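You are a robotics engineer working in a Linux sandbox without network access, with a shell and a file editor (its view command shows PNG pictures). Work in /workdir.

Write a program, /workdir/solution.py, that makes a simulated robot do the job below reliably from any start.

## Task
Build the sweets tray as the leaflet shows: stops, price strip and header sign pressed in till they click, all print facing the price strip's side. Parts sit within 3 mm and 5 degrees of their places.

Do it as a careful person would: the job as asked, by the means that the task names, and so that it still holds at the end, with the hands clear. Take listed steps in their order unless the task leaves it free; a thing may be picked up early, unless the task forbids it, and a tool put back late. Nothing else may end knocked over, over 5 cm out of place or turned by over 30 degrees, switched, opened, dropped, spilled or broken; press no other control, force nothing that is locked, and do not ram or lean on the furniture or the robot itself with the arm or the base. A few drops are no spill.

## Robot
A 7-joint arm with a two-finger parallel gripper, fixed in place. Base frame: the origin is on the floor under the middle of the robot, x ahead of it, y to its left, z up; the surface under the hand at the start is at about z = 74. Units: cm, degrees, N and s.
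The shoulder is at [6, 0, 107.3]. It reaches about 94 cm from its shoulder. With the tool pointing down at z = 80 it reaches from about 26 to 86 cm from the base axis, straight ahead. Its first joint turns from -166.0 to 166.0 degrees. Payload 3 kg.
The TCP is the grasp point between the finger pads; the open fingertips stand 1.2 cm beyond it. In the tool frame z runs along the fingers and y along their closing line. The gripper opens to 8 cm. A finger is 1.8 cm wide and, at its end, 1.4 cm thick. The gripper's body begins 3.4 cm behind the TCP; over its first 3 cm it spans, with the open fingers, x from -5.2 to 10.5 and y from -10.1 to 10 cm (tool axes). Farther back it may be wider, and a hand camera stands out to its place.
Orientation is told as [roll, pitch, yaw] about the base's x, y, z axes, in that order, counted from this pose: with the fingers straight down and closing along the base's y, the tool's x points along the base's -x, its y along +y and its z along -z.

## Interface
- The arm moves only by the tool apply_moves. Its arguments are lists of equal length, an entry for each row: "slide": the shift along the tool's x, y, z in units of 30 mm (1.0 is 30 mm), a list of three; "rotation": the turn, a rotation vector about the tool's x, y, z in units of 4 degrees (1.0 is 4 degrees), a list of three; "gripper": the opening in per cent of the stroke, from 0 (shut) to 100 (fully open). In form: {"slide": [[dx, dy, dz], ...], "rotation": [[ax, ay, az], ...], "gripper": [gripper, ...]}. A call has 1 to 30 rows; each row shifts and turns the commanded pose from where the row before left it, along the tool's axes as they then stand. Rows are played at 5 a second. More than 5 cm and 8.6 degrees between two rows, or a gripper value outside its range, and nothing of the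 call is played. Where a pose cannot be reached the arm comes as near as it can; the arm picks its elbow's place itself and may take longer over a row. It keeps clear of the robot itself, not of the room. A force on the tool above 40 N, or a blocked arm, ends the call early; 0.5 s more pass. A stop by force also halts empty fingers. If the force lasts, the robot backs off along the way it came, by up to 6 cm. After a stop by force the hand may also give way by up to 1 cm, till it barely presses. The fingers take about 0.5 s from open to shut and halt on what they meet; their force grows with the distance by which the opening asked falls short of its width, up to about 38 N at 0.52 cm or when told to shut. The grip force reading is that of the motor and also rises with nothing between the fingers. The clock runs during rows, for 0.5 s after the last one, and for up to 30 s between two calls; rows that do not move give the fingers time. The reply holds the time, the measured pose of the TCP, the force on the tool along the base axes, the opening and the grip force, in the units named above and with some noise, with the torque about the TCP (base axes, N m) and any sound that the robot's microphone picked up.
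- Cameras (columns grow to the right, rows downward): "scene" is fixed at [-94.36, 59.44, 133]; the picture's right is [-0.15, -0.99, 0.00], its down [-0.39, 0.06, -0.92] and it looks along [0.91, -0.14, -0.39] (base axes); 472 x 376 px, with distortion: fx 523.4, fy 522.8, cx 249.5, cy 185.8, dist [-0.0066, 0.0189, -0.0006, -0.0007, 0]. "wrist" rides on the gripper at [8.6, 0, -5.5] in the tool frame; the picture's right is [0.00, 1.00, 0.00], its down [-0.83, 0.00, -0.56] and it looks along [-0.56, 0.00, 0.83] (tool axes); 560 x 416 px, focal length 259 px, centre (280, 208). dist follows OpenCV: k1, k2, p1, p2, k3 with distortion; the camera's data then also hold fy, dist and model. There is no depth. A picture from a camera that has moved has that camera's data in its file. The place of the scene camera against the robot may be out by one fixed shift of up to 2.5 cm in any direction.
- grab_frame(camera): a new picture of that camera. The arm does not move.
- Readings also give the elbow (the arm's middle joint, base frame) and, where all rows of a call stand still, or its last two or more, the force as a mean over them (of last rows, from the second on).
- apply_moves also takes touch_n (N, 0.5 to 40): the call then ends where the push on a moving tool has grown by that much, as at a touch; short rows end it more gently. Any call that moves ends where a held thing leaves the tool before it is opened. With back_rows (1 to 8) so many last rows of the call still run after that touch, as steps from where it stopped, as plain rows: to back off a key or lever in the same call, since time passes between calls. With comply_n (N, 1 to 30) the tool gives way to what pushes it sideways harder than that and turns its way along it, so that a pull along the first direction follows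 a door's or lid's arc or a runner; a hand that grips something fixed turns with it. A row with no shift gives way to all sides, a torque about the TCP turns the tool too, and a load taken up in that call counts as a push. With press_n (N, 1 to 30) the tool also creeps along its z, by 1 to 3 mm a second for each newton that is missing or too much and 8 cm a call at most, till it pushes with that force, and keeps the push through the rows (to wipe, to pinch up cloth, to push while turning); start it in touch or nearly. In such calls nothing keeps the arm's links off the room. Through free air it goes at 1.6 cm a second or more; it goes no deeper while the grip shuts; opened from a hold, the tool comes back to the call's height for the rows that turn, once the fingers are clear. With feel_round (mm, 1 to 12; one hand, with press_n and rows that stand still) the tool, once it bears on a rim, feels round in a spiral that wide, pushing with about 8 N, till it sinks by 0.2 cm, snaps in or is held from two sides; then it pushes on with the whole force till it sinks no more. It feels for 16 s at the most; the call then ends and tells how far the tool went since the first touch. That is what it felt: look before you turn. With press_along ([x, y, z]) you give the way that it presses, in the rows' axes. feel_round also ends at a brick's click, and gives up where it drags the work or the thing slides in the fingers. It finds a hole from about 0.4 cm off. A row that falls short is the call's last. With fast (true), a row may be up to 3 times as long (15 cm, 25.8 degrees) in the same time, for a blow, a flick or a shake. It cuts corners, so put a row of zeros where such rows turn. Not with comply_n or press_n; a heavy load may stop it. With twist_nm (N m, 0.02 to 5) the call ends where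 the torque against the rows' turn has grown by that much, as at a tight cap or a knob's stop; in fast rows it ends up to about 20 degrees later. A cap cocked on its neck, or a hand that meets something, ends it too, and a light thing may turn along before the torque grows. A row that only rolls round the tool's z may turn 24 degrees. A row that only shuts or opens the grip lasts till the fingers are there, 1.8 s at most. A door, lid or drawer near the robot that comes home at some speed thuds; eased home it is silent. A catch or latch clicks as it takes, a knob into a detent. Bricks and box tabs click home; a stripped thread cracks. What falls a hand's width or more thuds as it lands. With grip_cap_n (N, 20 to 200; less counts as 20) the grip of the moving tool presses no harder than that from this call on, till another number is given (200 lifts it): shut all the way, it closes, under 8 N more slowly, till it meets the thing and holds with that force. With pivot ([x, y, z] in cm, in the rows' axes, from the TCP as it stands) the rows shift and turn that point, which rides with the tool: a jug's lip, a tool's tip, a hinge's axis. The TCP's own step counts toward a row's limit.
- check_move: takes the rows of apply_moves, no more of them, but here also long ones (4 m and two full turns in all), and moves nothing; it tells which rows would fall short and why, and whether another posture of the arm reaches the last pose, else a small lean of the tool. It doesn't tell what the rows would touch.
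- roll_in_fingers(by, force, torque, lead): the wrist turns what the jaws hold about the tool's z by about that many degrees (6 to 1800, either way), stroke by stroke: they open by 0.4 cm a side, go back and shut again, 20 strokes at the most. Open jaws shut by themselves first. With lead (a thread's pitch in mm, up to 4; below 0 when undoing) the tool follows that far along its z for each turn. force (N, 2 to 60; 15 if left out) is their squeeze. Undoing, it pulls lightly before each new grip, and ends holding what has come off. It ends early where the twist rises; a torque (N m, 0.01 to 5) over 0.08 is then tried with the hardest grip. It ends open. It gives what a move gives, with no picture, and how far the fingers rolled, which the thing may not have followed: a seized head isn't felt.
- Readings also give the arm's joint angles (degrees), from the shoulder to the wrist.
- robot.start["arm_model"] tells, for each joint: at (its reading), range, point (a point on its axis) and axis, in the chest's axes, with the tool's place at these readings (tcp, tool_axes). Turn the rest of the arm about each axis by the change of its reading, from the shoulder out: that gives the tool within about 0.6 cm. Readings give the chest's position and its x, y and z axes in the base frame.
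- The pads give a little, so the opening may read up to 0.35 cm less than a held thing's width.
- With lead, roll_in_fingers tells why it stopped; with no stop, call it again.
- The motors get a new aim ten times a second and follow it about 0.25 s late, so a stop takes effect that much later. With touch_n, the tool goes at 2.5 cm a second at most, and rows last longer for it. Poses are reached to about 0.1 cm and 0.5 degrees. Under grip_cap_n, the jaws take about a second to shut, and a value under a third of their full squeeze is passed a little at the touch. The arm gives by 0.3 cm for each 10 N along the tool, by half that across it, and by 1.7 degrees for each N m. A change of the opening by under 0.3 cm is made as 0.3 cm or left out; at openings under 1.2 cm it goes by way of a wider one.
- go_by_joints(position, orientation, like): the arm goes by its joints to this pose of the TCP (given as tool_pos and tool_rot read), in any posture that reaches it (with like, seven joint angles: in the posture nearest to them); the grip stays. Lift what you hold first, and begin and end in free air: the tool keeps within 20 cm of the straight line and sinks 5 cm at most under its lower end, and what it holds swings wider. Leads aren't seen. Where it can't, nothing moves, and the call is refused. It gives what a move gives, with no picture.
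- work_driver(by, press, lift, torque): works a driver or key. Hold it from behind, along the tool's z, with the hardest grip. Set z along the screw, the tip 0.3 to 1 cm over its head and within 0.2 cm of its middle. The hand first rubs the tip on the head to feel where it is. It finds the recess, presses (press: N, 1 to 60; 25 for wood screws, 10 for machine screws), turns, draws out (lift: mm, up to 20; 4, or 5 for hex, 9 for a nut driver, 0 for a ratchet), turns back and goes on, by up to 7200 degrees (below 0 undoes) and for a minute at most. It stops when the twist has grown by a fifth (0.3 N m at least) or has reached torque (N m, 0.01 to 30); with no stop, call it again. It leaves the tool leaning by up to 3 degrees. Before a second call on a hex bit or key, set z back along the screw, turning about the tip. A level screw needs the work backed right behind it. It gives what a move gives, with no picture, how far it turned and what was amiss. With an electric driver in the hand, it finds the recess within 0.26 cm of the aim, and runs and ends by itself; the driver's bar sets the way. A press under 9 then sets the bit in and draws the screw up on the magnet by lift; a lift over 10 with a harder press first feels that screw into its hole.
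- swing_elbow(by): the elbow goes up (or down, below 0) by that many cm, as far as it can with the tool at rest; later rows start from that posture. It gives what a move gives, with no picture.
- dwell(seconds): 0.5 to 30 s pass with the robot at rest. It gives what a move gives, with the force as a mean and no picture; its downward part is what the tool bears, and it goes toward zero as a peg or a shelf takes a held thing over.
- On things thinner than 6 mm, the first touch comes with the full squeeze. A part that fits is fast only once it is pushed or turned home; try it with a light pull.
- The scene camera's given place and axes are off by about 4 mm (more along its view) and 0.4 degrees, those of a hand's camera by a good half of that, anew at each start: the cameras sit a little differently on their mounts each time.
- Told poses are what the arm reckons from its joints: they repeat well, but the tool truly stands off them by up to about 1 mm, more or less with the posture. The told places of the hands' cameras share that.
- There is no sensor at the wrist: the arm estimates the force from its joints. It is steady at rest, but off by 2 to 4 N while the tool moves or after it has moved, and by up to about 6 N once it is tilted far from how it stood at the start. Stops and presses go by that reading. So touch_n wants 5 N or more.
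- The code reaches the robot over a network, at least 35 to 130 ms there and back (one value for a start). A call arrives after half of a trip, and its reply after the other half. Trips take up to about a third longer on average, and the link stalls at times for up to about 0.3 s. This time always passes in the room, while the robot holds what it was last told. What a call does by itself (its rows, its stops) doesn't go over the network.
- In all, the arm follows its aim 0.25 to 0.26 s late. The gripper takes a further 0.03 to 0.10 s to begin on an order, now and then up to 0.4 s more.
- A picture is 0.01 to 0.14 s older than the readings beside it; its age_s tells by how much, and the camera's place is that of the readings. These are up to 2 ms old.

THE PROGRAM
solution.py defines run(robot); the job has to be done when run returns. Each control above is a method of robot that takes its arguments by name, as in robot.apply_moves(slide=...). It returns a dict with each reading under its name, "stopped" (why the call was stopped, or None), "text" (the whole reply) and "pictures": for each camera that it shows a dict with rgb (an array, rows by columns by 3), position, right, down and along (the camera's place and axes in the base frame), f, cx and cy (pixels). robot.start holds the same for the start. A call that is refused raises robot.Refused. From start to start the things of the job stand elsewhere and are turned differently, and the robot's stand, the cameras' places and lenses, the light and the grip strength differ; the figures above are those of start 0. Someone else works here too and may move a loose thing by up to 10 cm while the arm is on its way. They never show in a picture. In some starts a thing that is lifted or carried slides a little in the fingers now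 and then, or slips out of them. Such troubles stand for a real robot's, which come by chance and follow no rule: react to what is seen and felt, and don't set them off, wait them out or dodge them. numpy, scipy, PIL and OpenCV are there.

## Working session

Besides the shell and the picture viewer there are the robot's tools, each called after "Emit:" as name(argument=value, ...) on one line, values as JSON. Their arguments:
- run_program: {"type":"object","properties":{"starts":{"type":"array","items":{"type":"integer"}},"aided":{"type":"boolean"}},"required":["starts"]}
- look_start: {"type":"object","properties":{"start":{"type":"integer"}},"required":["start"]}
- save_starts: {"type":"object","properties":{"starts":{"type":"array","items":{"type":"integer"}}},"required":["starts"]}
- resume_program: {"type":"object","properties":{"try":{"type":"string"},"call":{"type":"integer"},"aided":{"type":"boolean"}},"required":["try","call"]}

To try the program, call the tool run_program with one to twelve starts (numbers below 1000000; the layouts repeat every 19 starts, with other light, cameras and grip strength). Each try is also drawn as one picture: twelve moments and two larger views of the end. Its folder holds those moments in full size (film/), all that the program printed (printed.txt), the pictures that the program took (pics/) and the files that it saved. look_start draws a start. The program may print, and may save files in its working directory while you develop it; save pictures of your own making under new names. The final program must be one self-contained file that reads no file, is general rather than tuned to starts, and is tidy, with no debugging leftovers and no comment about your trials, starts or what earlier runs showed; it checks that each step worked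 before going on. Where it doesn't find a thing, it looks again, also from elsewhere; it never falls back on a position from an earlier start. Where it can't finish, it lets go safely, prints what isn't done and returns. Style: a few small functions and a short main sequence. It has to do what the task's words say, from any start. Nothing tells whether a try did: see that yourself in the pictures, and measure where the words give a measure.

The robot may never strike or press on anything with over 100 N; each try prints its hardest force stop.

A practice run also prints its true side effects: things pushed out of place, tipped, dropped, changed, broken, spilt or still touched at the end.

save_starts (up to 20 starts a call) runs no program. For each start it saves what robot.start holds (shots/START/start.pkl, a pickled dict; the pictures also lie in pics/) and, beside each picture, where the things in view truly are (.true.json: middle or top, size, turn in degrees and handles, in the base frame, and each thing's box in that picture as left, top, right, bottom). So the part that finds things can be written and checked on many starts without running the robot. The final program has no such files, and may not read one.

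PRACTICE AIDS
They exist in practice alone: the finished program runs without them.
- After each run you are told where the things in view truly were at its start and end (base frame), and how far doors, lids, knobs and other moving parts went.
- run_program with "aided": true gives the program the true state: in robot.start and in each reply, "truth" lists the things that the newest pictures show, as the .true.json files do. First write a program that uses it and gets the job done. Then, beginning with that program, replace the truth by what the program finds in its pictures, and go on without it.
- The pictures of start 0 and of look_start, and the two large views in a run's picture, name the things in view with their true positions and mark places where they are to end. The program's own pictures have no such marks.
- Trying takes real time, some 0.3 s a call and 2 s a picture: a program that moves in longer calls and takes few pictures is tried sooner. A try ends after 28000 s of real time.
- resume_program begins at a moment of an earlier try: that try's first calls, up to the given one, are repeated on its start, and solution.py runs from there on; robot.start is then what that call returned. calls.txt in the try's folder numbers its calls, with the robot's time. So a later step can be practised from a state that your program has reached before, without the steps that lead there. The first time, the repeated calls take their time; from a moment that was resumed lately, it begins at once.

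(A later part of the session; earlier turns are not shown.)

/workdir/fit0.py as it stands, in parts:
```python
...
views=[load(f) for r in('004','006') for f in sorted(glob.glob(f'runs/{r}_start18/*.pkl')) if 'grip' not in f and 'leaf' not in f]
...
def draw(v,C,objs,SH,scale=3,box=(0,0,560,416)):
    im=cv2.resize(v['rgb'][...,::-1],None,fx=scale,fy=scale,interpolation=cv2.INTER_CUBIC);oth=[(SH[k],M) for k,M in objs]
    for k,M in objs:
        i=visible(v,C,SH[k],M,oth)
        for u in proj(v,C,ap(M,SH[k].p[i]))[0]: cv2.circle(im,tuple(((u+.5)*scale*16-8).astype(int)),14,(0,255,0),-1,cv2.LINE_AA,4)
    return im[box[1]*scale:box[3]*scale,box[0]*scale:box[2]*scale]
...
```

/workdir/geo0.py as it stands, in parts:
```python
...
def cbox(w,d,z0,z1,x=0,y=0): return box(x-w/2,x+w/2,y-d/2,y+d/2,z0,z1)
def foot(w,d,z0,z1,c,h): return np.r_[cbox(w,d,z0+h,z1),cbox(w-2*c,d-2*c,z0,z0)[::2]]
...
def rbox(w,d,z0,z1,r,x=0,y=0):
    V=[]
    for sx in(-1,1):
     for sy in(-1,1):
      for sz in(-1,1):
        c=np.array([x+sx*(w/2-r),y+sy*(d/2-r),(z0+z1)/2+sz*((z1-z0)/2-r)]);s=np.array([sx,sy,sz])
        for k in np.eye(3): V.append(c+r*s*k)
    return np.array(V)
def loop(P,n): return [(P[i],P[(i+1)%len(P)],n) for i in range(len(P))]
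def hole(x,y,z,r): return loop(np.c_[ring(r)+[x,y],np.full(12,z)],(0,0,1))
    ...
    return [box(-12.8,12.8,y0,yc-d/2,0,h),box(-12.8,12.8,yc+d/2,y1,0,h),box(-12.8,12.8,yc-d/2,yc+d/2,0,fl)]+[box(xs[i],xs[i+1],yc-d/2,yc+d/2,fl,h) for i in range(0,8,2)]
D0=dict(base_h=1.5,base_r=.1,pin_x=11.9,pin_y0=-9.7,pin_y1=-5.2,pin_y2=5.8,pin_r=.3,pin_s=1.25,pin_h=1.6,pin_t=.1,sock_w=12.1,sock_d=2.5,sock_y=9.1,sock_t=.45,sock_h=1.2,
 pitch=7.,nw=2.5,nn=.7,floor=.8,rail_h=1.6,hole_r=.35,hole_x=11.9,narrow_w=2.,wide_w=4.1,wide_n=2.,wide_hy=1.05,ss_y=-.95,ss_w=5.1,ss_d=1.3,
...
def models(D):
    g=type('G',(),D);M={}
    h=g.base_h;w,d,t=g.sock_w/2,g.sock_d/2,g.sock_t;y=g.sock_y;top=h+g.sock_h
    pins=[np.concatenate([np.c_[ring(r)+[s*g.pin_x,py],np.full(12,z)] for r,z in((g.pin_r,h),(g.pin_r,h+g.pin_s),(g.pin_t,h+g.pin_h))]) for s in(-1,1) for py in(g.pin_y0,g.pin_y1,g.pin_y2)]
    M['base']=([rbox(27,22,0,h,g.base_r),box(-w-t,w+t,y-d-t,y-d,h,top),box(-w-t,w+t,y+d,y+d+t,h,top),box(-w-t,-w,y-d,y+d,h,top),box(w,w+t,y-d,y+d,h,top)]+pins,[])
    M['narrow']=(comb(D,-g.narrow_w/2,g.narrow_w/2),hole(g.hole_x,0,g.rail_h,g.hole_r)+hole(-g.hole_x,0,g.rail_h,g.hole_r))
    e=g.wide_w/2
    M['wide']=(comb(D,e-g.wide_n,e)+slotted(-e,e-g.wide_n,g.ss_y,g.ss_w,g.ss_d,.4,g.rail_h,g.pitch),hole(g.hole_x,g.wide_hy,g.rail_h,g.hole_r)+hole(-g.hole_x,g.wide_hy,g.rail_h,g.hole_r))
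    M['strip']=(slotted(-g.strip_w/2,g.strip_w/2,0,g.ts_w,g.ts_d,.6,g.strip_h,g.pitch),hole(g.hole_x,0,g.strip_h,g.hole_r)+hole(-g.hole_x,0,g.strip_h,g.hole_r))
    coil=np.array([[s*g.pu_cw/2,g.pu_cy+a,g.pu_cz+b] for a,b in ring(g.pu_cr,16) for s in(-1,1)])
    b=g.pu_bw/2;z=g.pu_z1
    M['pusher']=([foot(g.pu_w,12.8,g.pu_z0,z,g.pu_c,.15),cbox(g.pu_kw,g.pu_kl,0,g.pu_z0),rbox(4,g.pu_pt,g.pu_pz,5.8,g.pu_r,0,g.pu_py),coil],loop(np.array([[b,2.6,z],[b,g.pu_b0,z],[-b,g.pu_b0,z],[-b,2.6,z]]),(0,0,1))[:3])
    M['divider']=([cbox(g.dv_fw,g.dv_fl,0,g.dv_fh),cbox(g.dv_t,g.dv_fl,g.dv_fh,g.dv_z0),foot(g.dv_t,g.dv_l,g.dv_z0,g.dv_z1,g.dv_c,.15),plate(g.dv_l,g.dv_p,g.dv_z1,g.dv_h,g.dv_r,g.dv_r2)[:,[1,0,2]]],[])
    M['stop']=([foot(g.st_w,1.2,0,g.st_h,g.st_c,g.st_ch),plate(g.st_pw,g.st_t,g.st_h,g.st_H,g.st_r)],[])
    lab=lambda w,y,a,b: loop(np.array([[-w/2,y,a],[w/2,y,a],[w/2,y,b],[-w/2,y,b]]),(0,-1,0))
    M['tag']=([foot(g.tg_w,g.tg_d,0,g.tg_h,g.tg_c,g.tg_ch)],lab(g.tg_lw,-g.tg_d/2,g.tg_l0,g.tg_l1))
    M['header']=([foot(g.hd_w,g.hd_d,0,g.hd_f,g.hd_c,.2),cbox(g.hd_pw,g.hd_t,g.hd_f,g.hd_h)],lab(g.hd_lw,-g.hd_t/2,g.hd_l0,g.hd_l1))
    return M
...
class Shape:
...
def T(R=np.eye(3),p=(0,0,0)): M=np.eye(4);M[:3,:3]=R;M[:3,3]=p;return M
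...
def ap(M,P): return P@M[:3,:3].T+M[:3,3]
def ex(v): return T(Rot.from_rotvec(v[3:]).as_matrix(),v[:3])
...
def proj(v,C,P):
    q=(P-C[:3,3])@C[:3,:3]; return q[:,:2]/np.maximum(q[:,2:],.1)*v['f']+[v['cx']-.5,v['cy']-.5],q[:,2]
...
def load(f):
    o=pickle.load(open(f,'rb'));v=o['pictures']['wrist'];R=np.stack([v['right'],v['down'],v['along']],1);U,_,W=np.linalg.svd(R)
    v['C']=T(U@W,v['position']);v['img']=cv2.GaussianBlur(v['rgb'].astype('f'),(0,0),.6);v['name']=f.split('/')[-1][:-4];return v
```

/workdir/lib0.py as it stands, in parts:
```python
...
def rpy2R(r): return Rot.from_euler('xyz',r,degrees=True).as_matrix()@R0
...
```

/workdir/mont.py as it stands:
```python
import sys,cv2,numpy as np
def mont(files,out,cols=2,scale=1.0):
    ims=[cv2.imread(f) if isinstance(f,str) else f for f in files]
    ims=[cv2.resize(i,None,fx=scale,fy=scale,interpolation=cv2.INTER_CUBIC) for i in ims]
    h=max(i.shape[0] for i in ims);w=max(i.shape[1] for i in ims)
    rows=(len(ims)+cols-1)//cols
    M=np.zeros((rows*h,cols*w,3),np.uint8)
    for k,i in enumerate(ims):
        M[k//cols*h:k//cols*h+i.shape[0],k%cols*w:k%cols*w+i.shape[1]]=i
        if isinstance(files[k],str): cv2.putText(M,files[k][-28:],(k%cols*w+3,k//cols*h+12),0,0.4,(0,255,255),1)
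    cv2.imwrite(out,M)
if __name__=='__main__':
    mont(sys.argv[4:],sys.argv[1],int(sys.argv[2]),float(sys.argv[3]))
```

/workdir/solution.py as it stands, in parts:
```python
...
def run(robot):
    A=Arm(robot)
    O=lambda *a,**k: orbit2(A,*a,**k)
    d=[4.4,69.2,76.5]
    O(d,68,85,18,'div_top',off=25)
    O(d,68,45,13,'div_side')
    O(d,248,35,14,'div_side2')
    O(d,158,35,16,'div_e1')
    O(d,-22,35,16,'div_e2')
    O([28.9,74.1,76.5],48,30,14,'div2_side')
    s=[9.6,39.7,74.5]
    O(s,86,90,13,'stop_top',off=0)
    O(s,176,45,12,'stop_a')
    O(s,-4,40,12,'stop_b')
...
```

```bash
cd /workdir; python3 fit1.py "[3,2,2,1.5,1.5]" '{"base_h":1.8,"base_r":0.1,"pin_s":1.0,"pin_h":1.3,"pin_t":0.12,"sock_h":1.2,"sock_w":12.1,"hd_t":0.5,"hd_h":10.4,"dv_fh":0.4,"hd_d":2.4,"floor":0.8,"rail_h":1.6,"strip_h":1.8,"pu_z0":0.8,"pu_z1":1.6,"dv_h":6.2,"dv_z0":0.8,"dv_z1":1.6}' | head -7; cat > ov.py <<'E'
from fit0 import *
from mont import mont
D,objs,mount,dv=pickle.load(open('fit.pkl','rb'));SH={k:Shape(*m) for k,m in models(D).items()}
L=[]
for n,b,s in eval(sys.argv[1]):
    i=[v['name'] for v in views]; i=len(i)-1-i[::-1].index(n);v=views[i]
    L.append(draw(v,v['C']@ex(mount)@ex(dv[i]),objs,SH,s,b)[::-1,::-1])
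mont(L,'v/a.png',int(sys.argv[2]))
E
python3 ov.py "[('base_pins',(220,90,380,290),4),('base_sock',(120,120,280,320),4),('div2_side',(140,60,300,260),4),('head_b',(130,50,290,250),4),('push_side',(250,90,410,290),4),('wide_b',(330,60,490,260),4)]" 3
```

```text
3 {'base': 0.48, 'narrow': 0.33, 'pusher': 0.54, 'header': 0.89, 'divider': 0.55, 'stop': 0.11, 'strip': 0.26, 'wide': 0.33, 'tag': 0.16}
2 {'base': 0.14, 'narrow': 0.18, 'pusher': 0.21, 'header': 0.46, 'divider': 0.24, 'stop': 0.1, 'strip': 0.14, 'wide': 0.15, 'tag': 0.17}
2 {'base': 0.13, 'narrow': 0.17, 'pusher': 0.19, 'header': 0.3, 'divider': 0.2, 'stop': 0.11, 'strip': 0.13, 'wide': 0.14, 'tag': 0.16}
1.5 {'base': 0.12, 'narrow': 0.16, 'pusher': 0.18, 'header': 0.21, 'divider': 0.18, 'stop': 0.11, 'strip': 0.12, 'wide': 0.14, 'tag': 0.16}
1.5 {'base': 0.12, 'narrow': 0.16, 'pusher': 0.18, 'header': 0.17, 'divider': 0.18, 'stop': 0.11, 'strip': 0.12, 'wide': 0.14, 'tag': 0.16}
{'base_h': 1.8, 'base_r': 0.15, 'pin_x': 11.91, 'pin_y0': -9.64, 'pin_y1': -5.13, 'pin_y2': 5.9, 'pin_r': 0.29, 'pin_s': 0.98, 'pin_h': 1.28, 'pin_t': 0.12, 'sock_w': 12.16, 'sock_d': 2.52, 'sock_y': 9.11, 'sock_t': 0.44, 'sock_h': 1.15, 'pitch': 7.01, 'nw': 2.51, 'nn': 0.7, 'floor': 0.7, 'rail_h': 1.56, 'hole_r': 0.35, 'hole_x': 11.91, 'narrow_w': 1.98, 'wide_w': 4.08, 'wide_n': 2.0, 'wide_hy': 1.05, 'ss_y': -1.0, 'ss_w': 5.11, 'ss_d': 1.31, 'strip_w': 2.19, 'strip_h': 1.75, 'ts_w': 4.68, 'ts_d': 1.28, 'pu_w': 2.42, 'pu_z0': 0.87, 'pu_z1': 1.68, 'pu_kl': 8.89, 'pu_kw': 2.07, 'pu_py': 3.0, 'pu_pt': 0.56, 'pu_pz': 1.64, 'pu_r': 0.17, 'pu_cy': 4.37, 'pu_cz': 2.68, 'pu_cr': 0.91, 'pu_cw': 1.6, 'pu_bw': 1.24, 'pu_b0': -5.82, 'pu_c': 0.1, 'dv_fl': 8.83, 'dv_fh': 0.25, 'dv_z0': 0.88, 'dv_z1': 1.78, 'dv_t': 0.62, 'dv_p': 0.29, 'dv_r': 1.14, 'dv_r2':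 1.01, 'dv_c': 0.09, 'dv_l': 12.8, 'dv_h': 6.16, 'dv_fw': 2.05, 'st_h': 1.4, 'st_t': 0.33, 'st_r': 0.76, 'st_c': 0.21, 'st_ch': 0.25, 'st_w': 4.99, 'st_pw': 4.97, 'st_H': 4.58, 'tg_c': 0.22, 'tg_ch': 0.23, 'tg_lw': 4.14, 'tg_l0': 0.94, 'tg_l1': 3.45, 'tg_w': 4.58, 'tg_d': 1.2, 'tg_h': 3.58, 'hd_w': 11.98, 'hd_d': 2.35, 'hd_f': 1.35, 'hd_t': 0.38, 'hd_h': 10.43, 'hd_lw': 11.26, 'hd_l0': 5.82, 'hd_l1': 10.1, 'hd_c': 0.19, 'hd_pw': 11.89}
mount [-0.15 -0.07  0.06] [-0.11  0.15  0.16] dv [0.014 0.021 0.018] [0.039 0.032 0.022]
```

View /workdir/v/a.png

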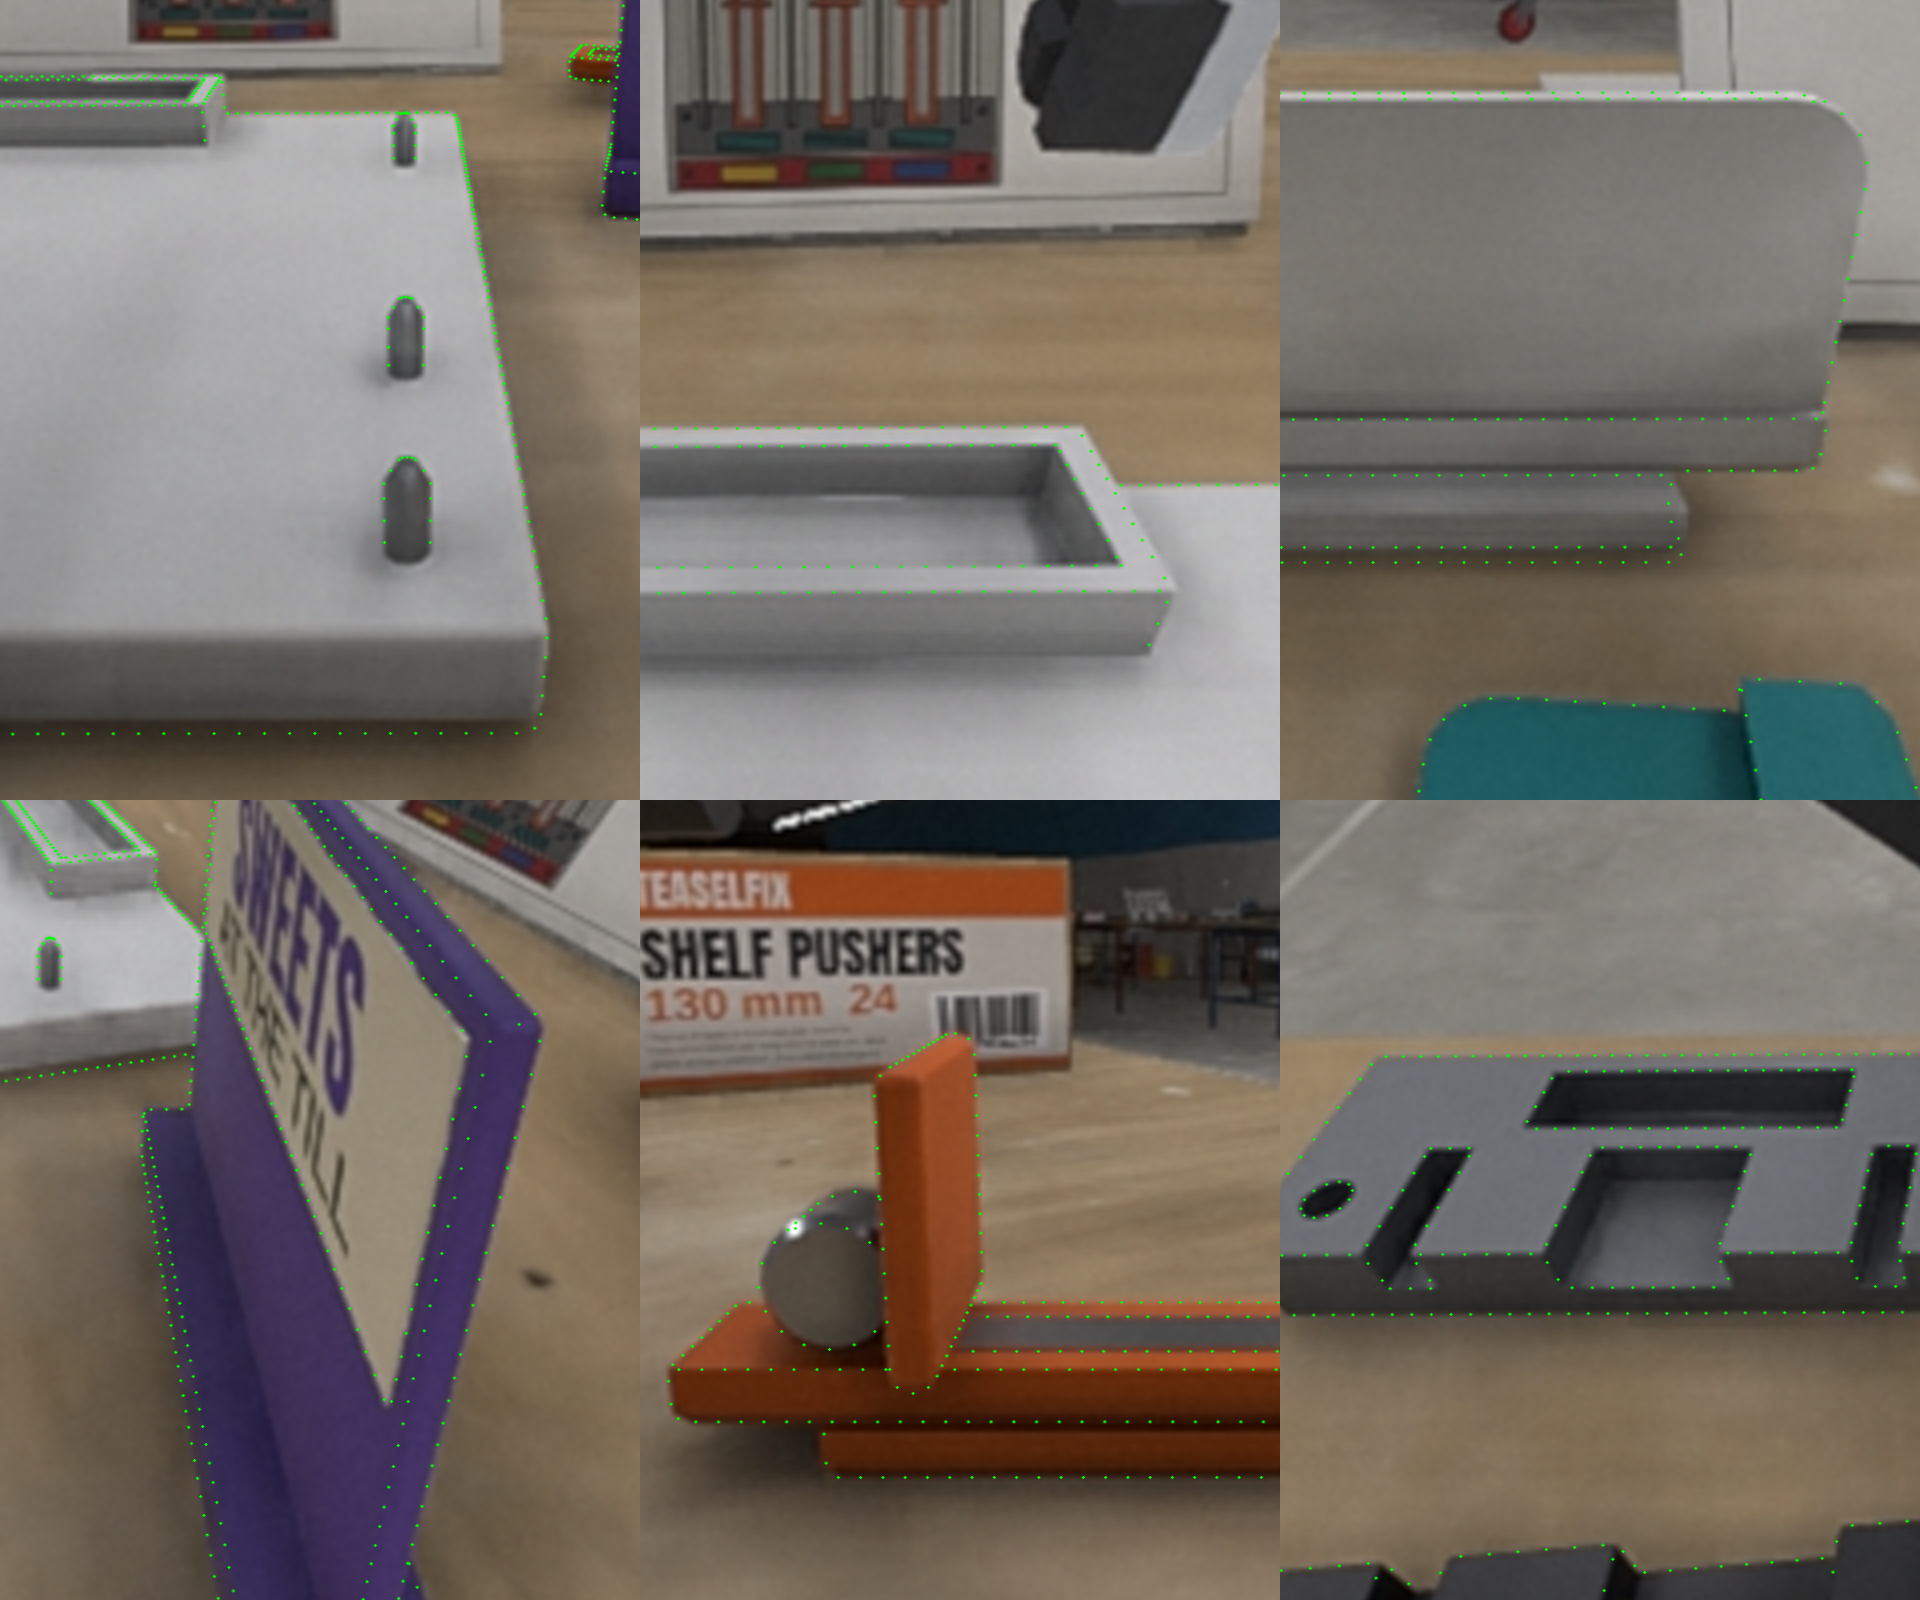

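```bash
cd /workdir; python3 - <<'E'
s=open('geo0.py').read()
s=s.replace("rbox(27,22,0,h,g.base_r)","rbox(27,22,g.base_z0,h,g.base_r)").replace("D0=dict(","D0=dict(base_z0=.3,dv_fc=.3,dv_fch=.3,pu_kc=.2,pu_kch=.2,ss_f=.4,ts_f=.6,hd_r=.15,hd_ch=.2,dv_ch=.15,pu_ch=.15,")
s=s.replace("cbox(g.dv_fw,g.dv_fl,0,g.dv_fh),cbox(g.dv_t,g.dv_fl,g.dv_fh,g.dv_z0),foot(g.dv_t,g.dv_l,g.dv_z0,g.dv_z1,g.dv_c,.15)","foot(g.dv_fw,g.dv_fl,0,g.dv_fh,g.dv_fc,g.dv_fch),foot(g.dv_t,g.dv_l,g.dv_z0,g.dv_z1,g.dv_c,g.dv_ch)")
s=s.replace("cbox(g.pu_kw,g.pu_kl,0,g.pu_z0)","foot(g.pu_kw,g.pu_kl,0,g.pu_z0,g.pu_kc,g.pu_kch)").replace("z,g.pu_c,.15)","z,g.pu_c,g.pu_ch)")
s=s.replace("g.hd_c,.2),cbox(g.hd_pw,g.hd_t,g.hd_f,g.hd_h)","g.hd_c,g.hd_ch),rbox(g.hd_pw,g.hd_t,g.hd_f-.2,g.hd_h,g.hd_r)")
s=s.replace("hole(-g.hole_x,g.wide_hy,g.rail_h,g.hole_r))","hole(-g.hole_x,g.wide_hy,g.rail_h,g.hole_r)+fl(g.ss_w,g.ss_d,g.ss_y,g.ss_f))").replace("g.ss_d,.4,","g.ss_d,.1,").replace("g.ts_d,.6,","g.ts_d,.1,").replace("hole(-g.hole_x,0,g.strip_h,g.hole_r))","hole(-g.hole_x,0,g.strip_h,g.hole_r)+fl(g.ts_w,g.ts_d,0,g.ts_f))")
s=s.replace("    e=g.wide_w/2\n","    e=g.wide_w/2\n    fl=lambda w,d,y,z: sum([loop(np.array([[x+a*(w/2-.01),y+b*(d/2-.01),z] for a,b in((1,1),(1,-1),(-1,-1),(-1,1))]),(0,0,1)) for x in(-7,0,7)],[])\n")
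open('geo0.py','w').write(s)
E
python3 fit1.py "[3,3,2,2,2,1.5,1.5]" '{"dv_fh":0.88,"dv_fw":2.0,"hd_t":0.5,"hd_pw":12.0,"pu_kw":2.2}' | head -9 | tail -3;  python3 ov.py "[('div2_side',(140,110,300,230),4),('div_e1',(200,40,360,160),4),('push_side',(250,90,410,210),4),('wide_top',(330,150,490,270),4),('strip_top',(330,150,490,270),4),('head_c',(130,40,290,160),4)]" 3
```

```text
1.5 {'base': 0.1, 'narrow': 0.17, 'pusher': 0.19, 'header': 0.11, 'divider': 0.13, 'stop': 0.1, 'strip': 0.12, 'wide': 0.14, 'tag': 0.15}
{'base_z0': 0.3, 'dv_fc': 0.5, 'dv_fch': 0.24, 'pu_kc': 0.11, 'pu_kch': 0.11, 'ss_f': 0.49, 'ts_f': 0.56, 'hd_r': 0.09, 'hd_ch': 0.24, 'dv_ch': 0.27, 'pu_ch': 0.23, 'base_h': 1.76, 'base_r': 0.1, 'pin_x': 11.91, 'pin_y0': -9.61, 'pin_y1': -5.11, 'pin_y2': 5.91, 'pin_r': 0.29, 'pin_s': 1.0, 'pin_h': 1.31, 'pin_t': 0.13, 'sock_w': 12.15, 'sock_d': 2.52, 'sock_y': 9.12, 'sock_t': 0.44, 'sock_h': 1.19, 'pitch': 7.01, 'nw': 2.51, 'nn': 0.7, 'floor': 0.7, 'rail_h': 1.56, 'hole_r': 0.35, 'hole_x': 11.91, 'narrow_w': 1.98, 'wide_w': 4.08, 'wide_n': 2.0, 'wide_hy': 1.05, 'ss_y': -1.0, 'ss_w': 5.11, 'ss_d': 1.31, 'strip_w': 2.19, 'strip_h': 1.76, 'ts_w': 4.68, 'ts_d': 1.29, 'pu_w': 2.42, 'pu_z0': 0.85, 'pu_z1': 1.69, 'pu_kl': 8.89, 'pu_kw': 2.22, 'pu_py': 3.0, 'pu_pt': 0.56, 'pu_pz': 1.66, 'pu_r': 0.16, 'pu_cy': 4.36, 'pu_cz': 2.69, 'pu_cr': 0.91, 'pu_cw': 1.6, 'pu_bw': 1.24, 'pu_b0': -5.82, 'pu_c': 0.13, 'dv_fl': 8.88, 'dv_fh': 0.78, 'dv_z0': 0.78, 'dv_z1': 1.79, 'dv_t': 0.62, 'dv_p': 0.29, 'dv_r': 1.16, 'dv_r2': 1.05, 'dv_c': 0.21, 'dv_l': 12.81, 'dv_h': 6.17, 'dv_fw': 2.02, 'st_h': 1.39, 'st_t': 0.33, 'st_r': 0.76, 'st_c': 0.21, 'st_ch': 0.25, 'st_w': 4.99, 'st_pw': 4.97, 'st_H': 4.58, 'tg_c': 0.23, 'tg_ch': 0.24, 'tg_lw': 4.14, 'tg_l0': 0.95, 'tg_l1': 3.46, 'tg_w':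 4.58, 'tg_d': 1.2, 'tg_h': 3.59, 'hd_w': 11.98, 'hd_d': 2.39, 'hd_f': 1.37, 'hd_t': 0.43, 'hd_h': 10.46, 'hd_lw': 11.25, 'hd_l0': 5.85, 'hd_l1': 10.12, 'hd_c': 0.21, 'hd_pw': 11.93}
mount [-0.15 -0.06  0.06] [-0.1   0.15  0.15] dv [0.013 0.019 0.017] [0.037 0.03  0.021]
```

View /workdir/v/a.png

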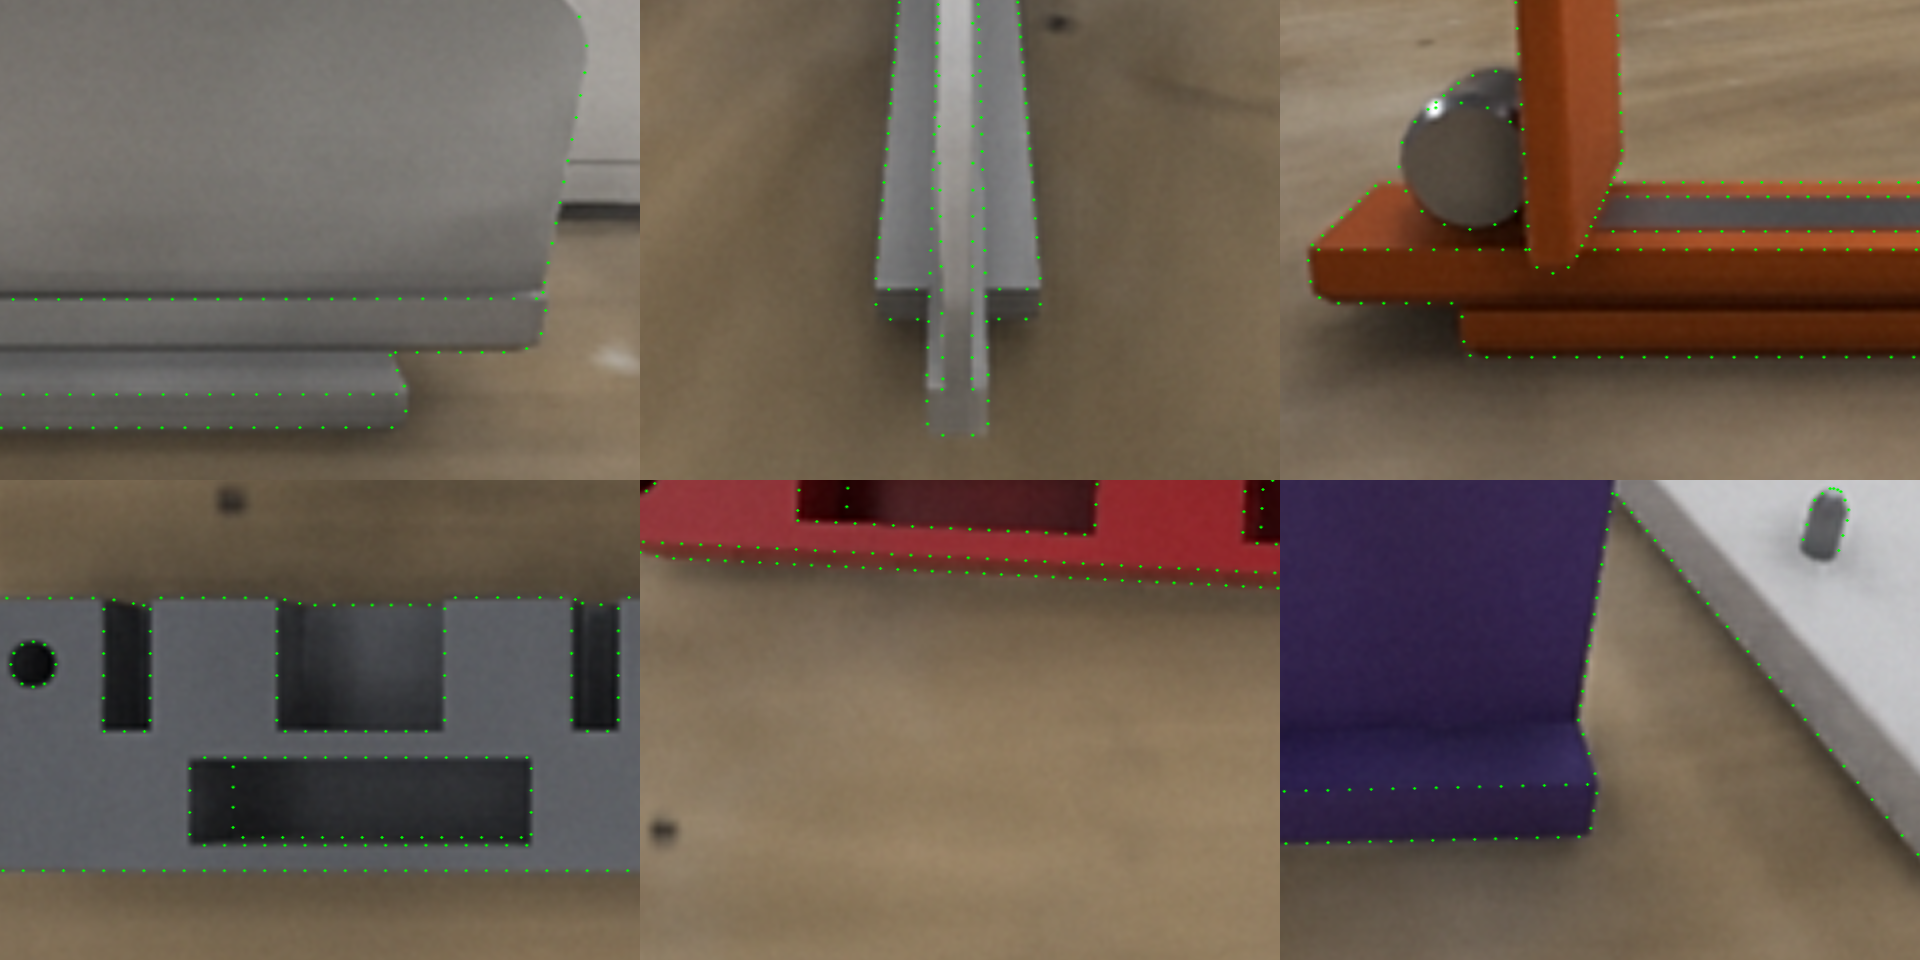

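```bash
cd /workdir; python3 - <<'E'
from fit0 import *
from mont import mont
D,objs,mount,dv=pickle.load(open('fit.pkl','rb'))
def rect(v,C,M,o,a,b,w,h,s):
    X,Y=np.meshgrid(np.arange(w*s)/s,np.arange(h*s)/s);P=np.array(o)+X[...,None]*np.array(a)+Y[...,None]*np.array(b)
    uv=proj(v,C,ap(M,P.reshape(-1,3)))[0].reshape(*X.shape,2).astype('f');im=cv2.remap(v['rgb'][...,::-1].copy(),uv[...,0],uv[...,1],cv2.INTER_CUBIC);im=np.clip(im*1.4,0,255).astype(np.uint8)
    for k in range(1,int(w)+1): im[::4,int(k*s)-1]=(0,255,0)
    for k in range(1,int(h)+1): im[int(k*s)-1,::4]=(0,255,0)
    return im
L=[]
for n,oi,sx in(('div_side',6,.15),('div2_side',4,-.15)):
    i=[v['name'] for v in views]; i=len(i)-1-i[::-1].index(n);v=views[i];C=v['C']@ex(mount)@ex(dv[i])
    for s in(1,-1): L.append(rect(v,C,objs[oi][1],(sx,s*7.4,7.2),(0,-s,0),(0,0,-1),3,3,100))
mont(L,'v/b.png',4)
CT=T(np.array([[0,1,0],[-0.829,0,-0.559],[-0.559,0,0.829]]).T,(8.6,0,-5.5))@ex(mount)
L=[]
for g in(100,0):
    v=load(f'runs/006_start18/grip{g}.pkl');L.append(rect(v,CT,np.eye(4),(.9,-1,-5),(0,1,0),(0,0,1),10,7,50))
s=cv2.imread('shots/4/pics/000_scene.png')[0:100,100:240];L.append(cv2.resize(s,None,fx=3.5,fy=3.5,interpolation=cv2.INTER_CUBIC))
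s=cv2.imread('shots/1/pics/000_scene.png')[20:170,150:300];L.append(cv2.resize(s,None,fx=2.4,fy=2.4,interpolation=cv2.INTER_CUBIC))
mont(L,'v/a.png',4)
E
```

```text
(no output)
```

View /workdir/v/a.png

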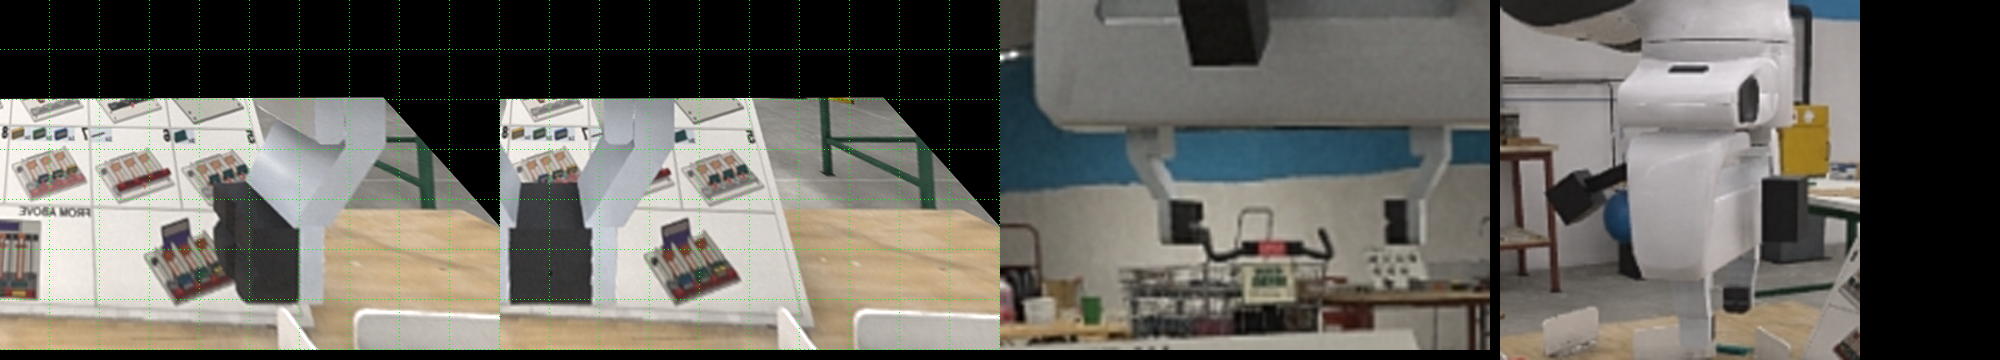

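View /workdir/v/b.png

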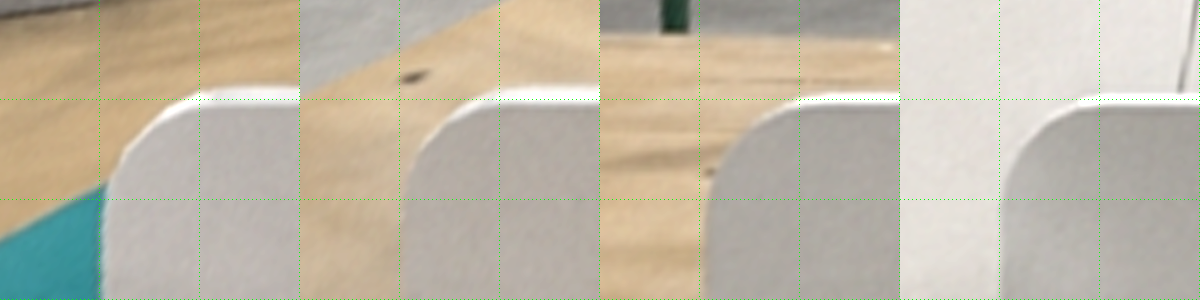

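```bash
cd /workdir; python3 - <<'E'
from geo0 import *
from lib0 import rpy2R
from mont import mont
L=[]
for s in (1,6,13,7):
    d=pickle.load(open(f'shots/{s}/start.pkl','rb'));v=d['pictures']['scene'];Tt=T(rpy2R(d['tool_rot']),d['tool_pos'])
    C=T(np.stack([v['right'],v['down'],v['along']],1),v['position'])
    X,Y=np.meshgrid(np.arange(28*16)/16,np.arange(30*16)/16);P=np.stack([14-X,0*X,-26+Y],-1)
    uv=proj(v,C,ap(Tt,P.reshape(-1,3)))[0].reshape(*X.shape,2).astype('f');im=cv2.remap(v['rgb'][...,::-1].copy(),uv[...,0],uv[...,1],cv2.INTER_CUBIC)
    for k in range(2,30,2):
        c=(0,0,255) if k==26 else (0,255,0); im[k*16,::4]=c
        if k<28: im[::4,k*16]=(0,0,255) if k==14 else (0,255,0)
    L.append(im)
mont(L,'v/a.png',4)
for s in range(0,19,3):
    d=pickle.load(open(f'shots/{s}/start.pkl','rb'));v=d['pictures']['wrist'];Tt=T(rpy2R(d['tool_rot']),d['tool_pos'])
    C=np.linalg.inv(Tt)@T(np.stack([v['right'],v['down'],v['along']],1),v['position']);print(C[:3,3].round(2),C[:3,2].round(4),C[:3,0].round(4))
E
```

```text
[ 8.53 -0.02 -5.54] [-0.5613  0.0011  0.8276] [ 3.e-04  1.e+00 -1.e-03]
[ 8.56 -0.02 -5.54] [-0.5615 -0.0016  0.8274] [-0.0011  1.      0.0012]
[ 8.64 -0.01 -5.55] [-5.611e-01  2.000e-04  8.278e-01] [1.3e-03 1.0e+00 6.0e-04]
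[ 8.54 -0.04 -5.51] [-0.5626  0.0014  0.8268] [ 1.2e-03  1.0e+00 -9.0e-04]
[ 8.56  0.06 -5.59] [-0.5609  0.      0.828 ] [2.e-04 1.e+00 1.e-04]
[ 8.51  0.02 -5.51] [-0.5629  0.0017  0.8265] [-7.0e-04  1.0e+00 -2.4e-03]
[ 8.6  -0.01 -5.54] [-5.629e-01  5.000e-04  8.265e-01] [ 8.e-04  1.e+00 -1.e-04]
```

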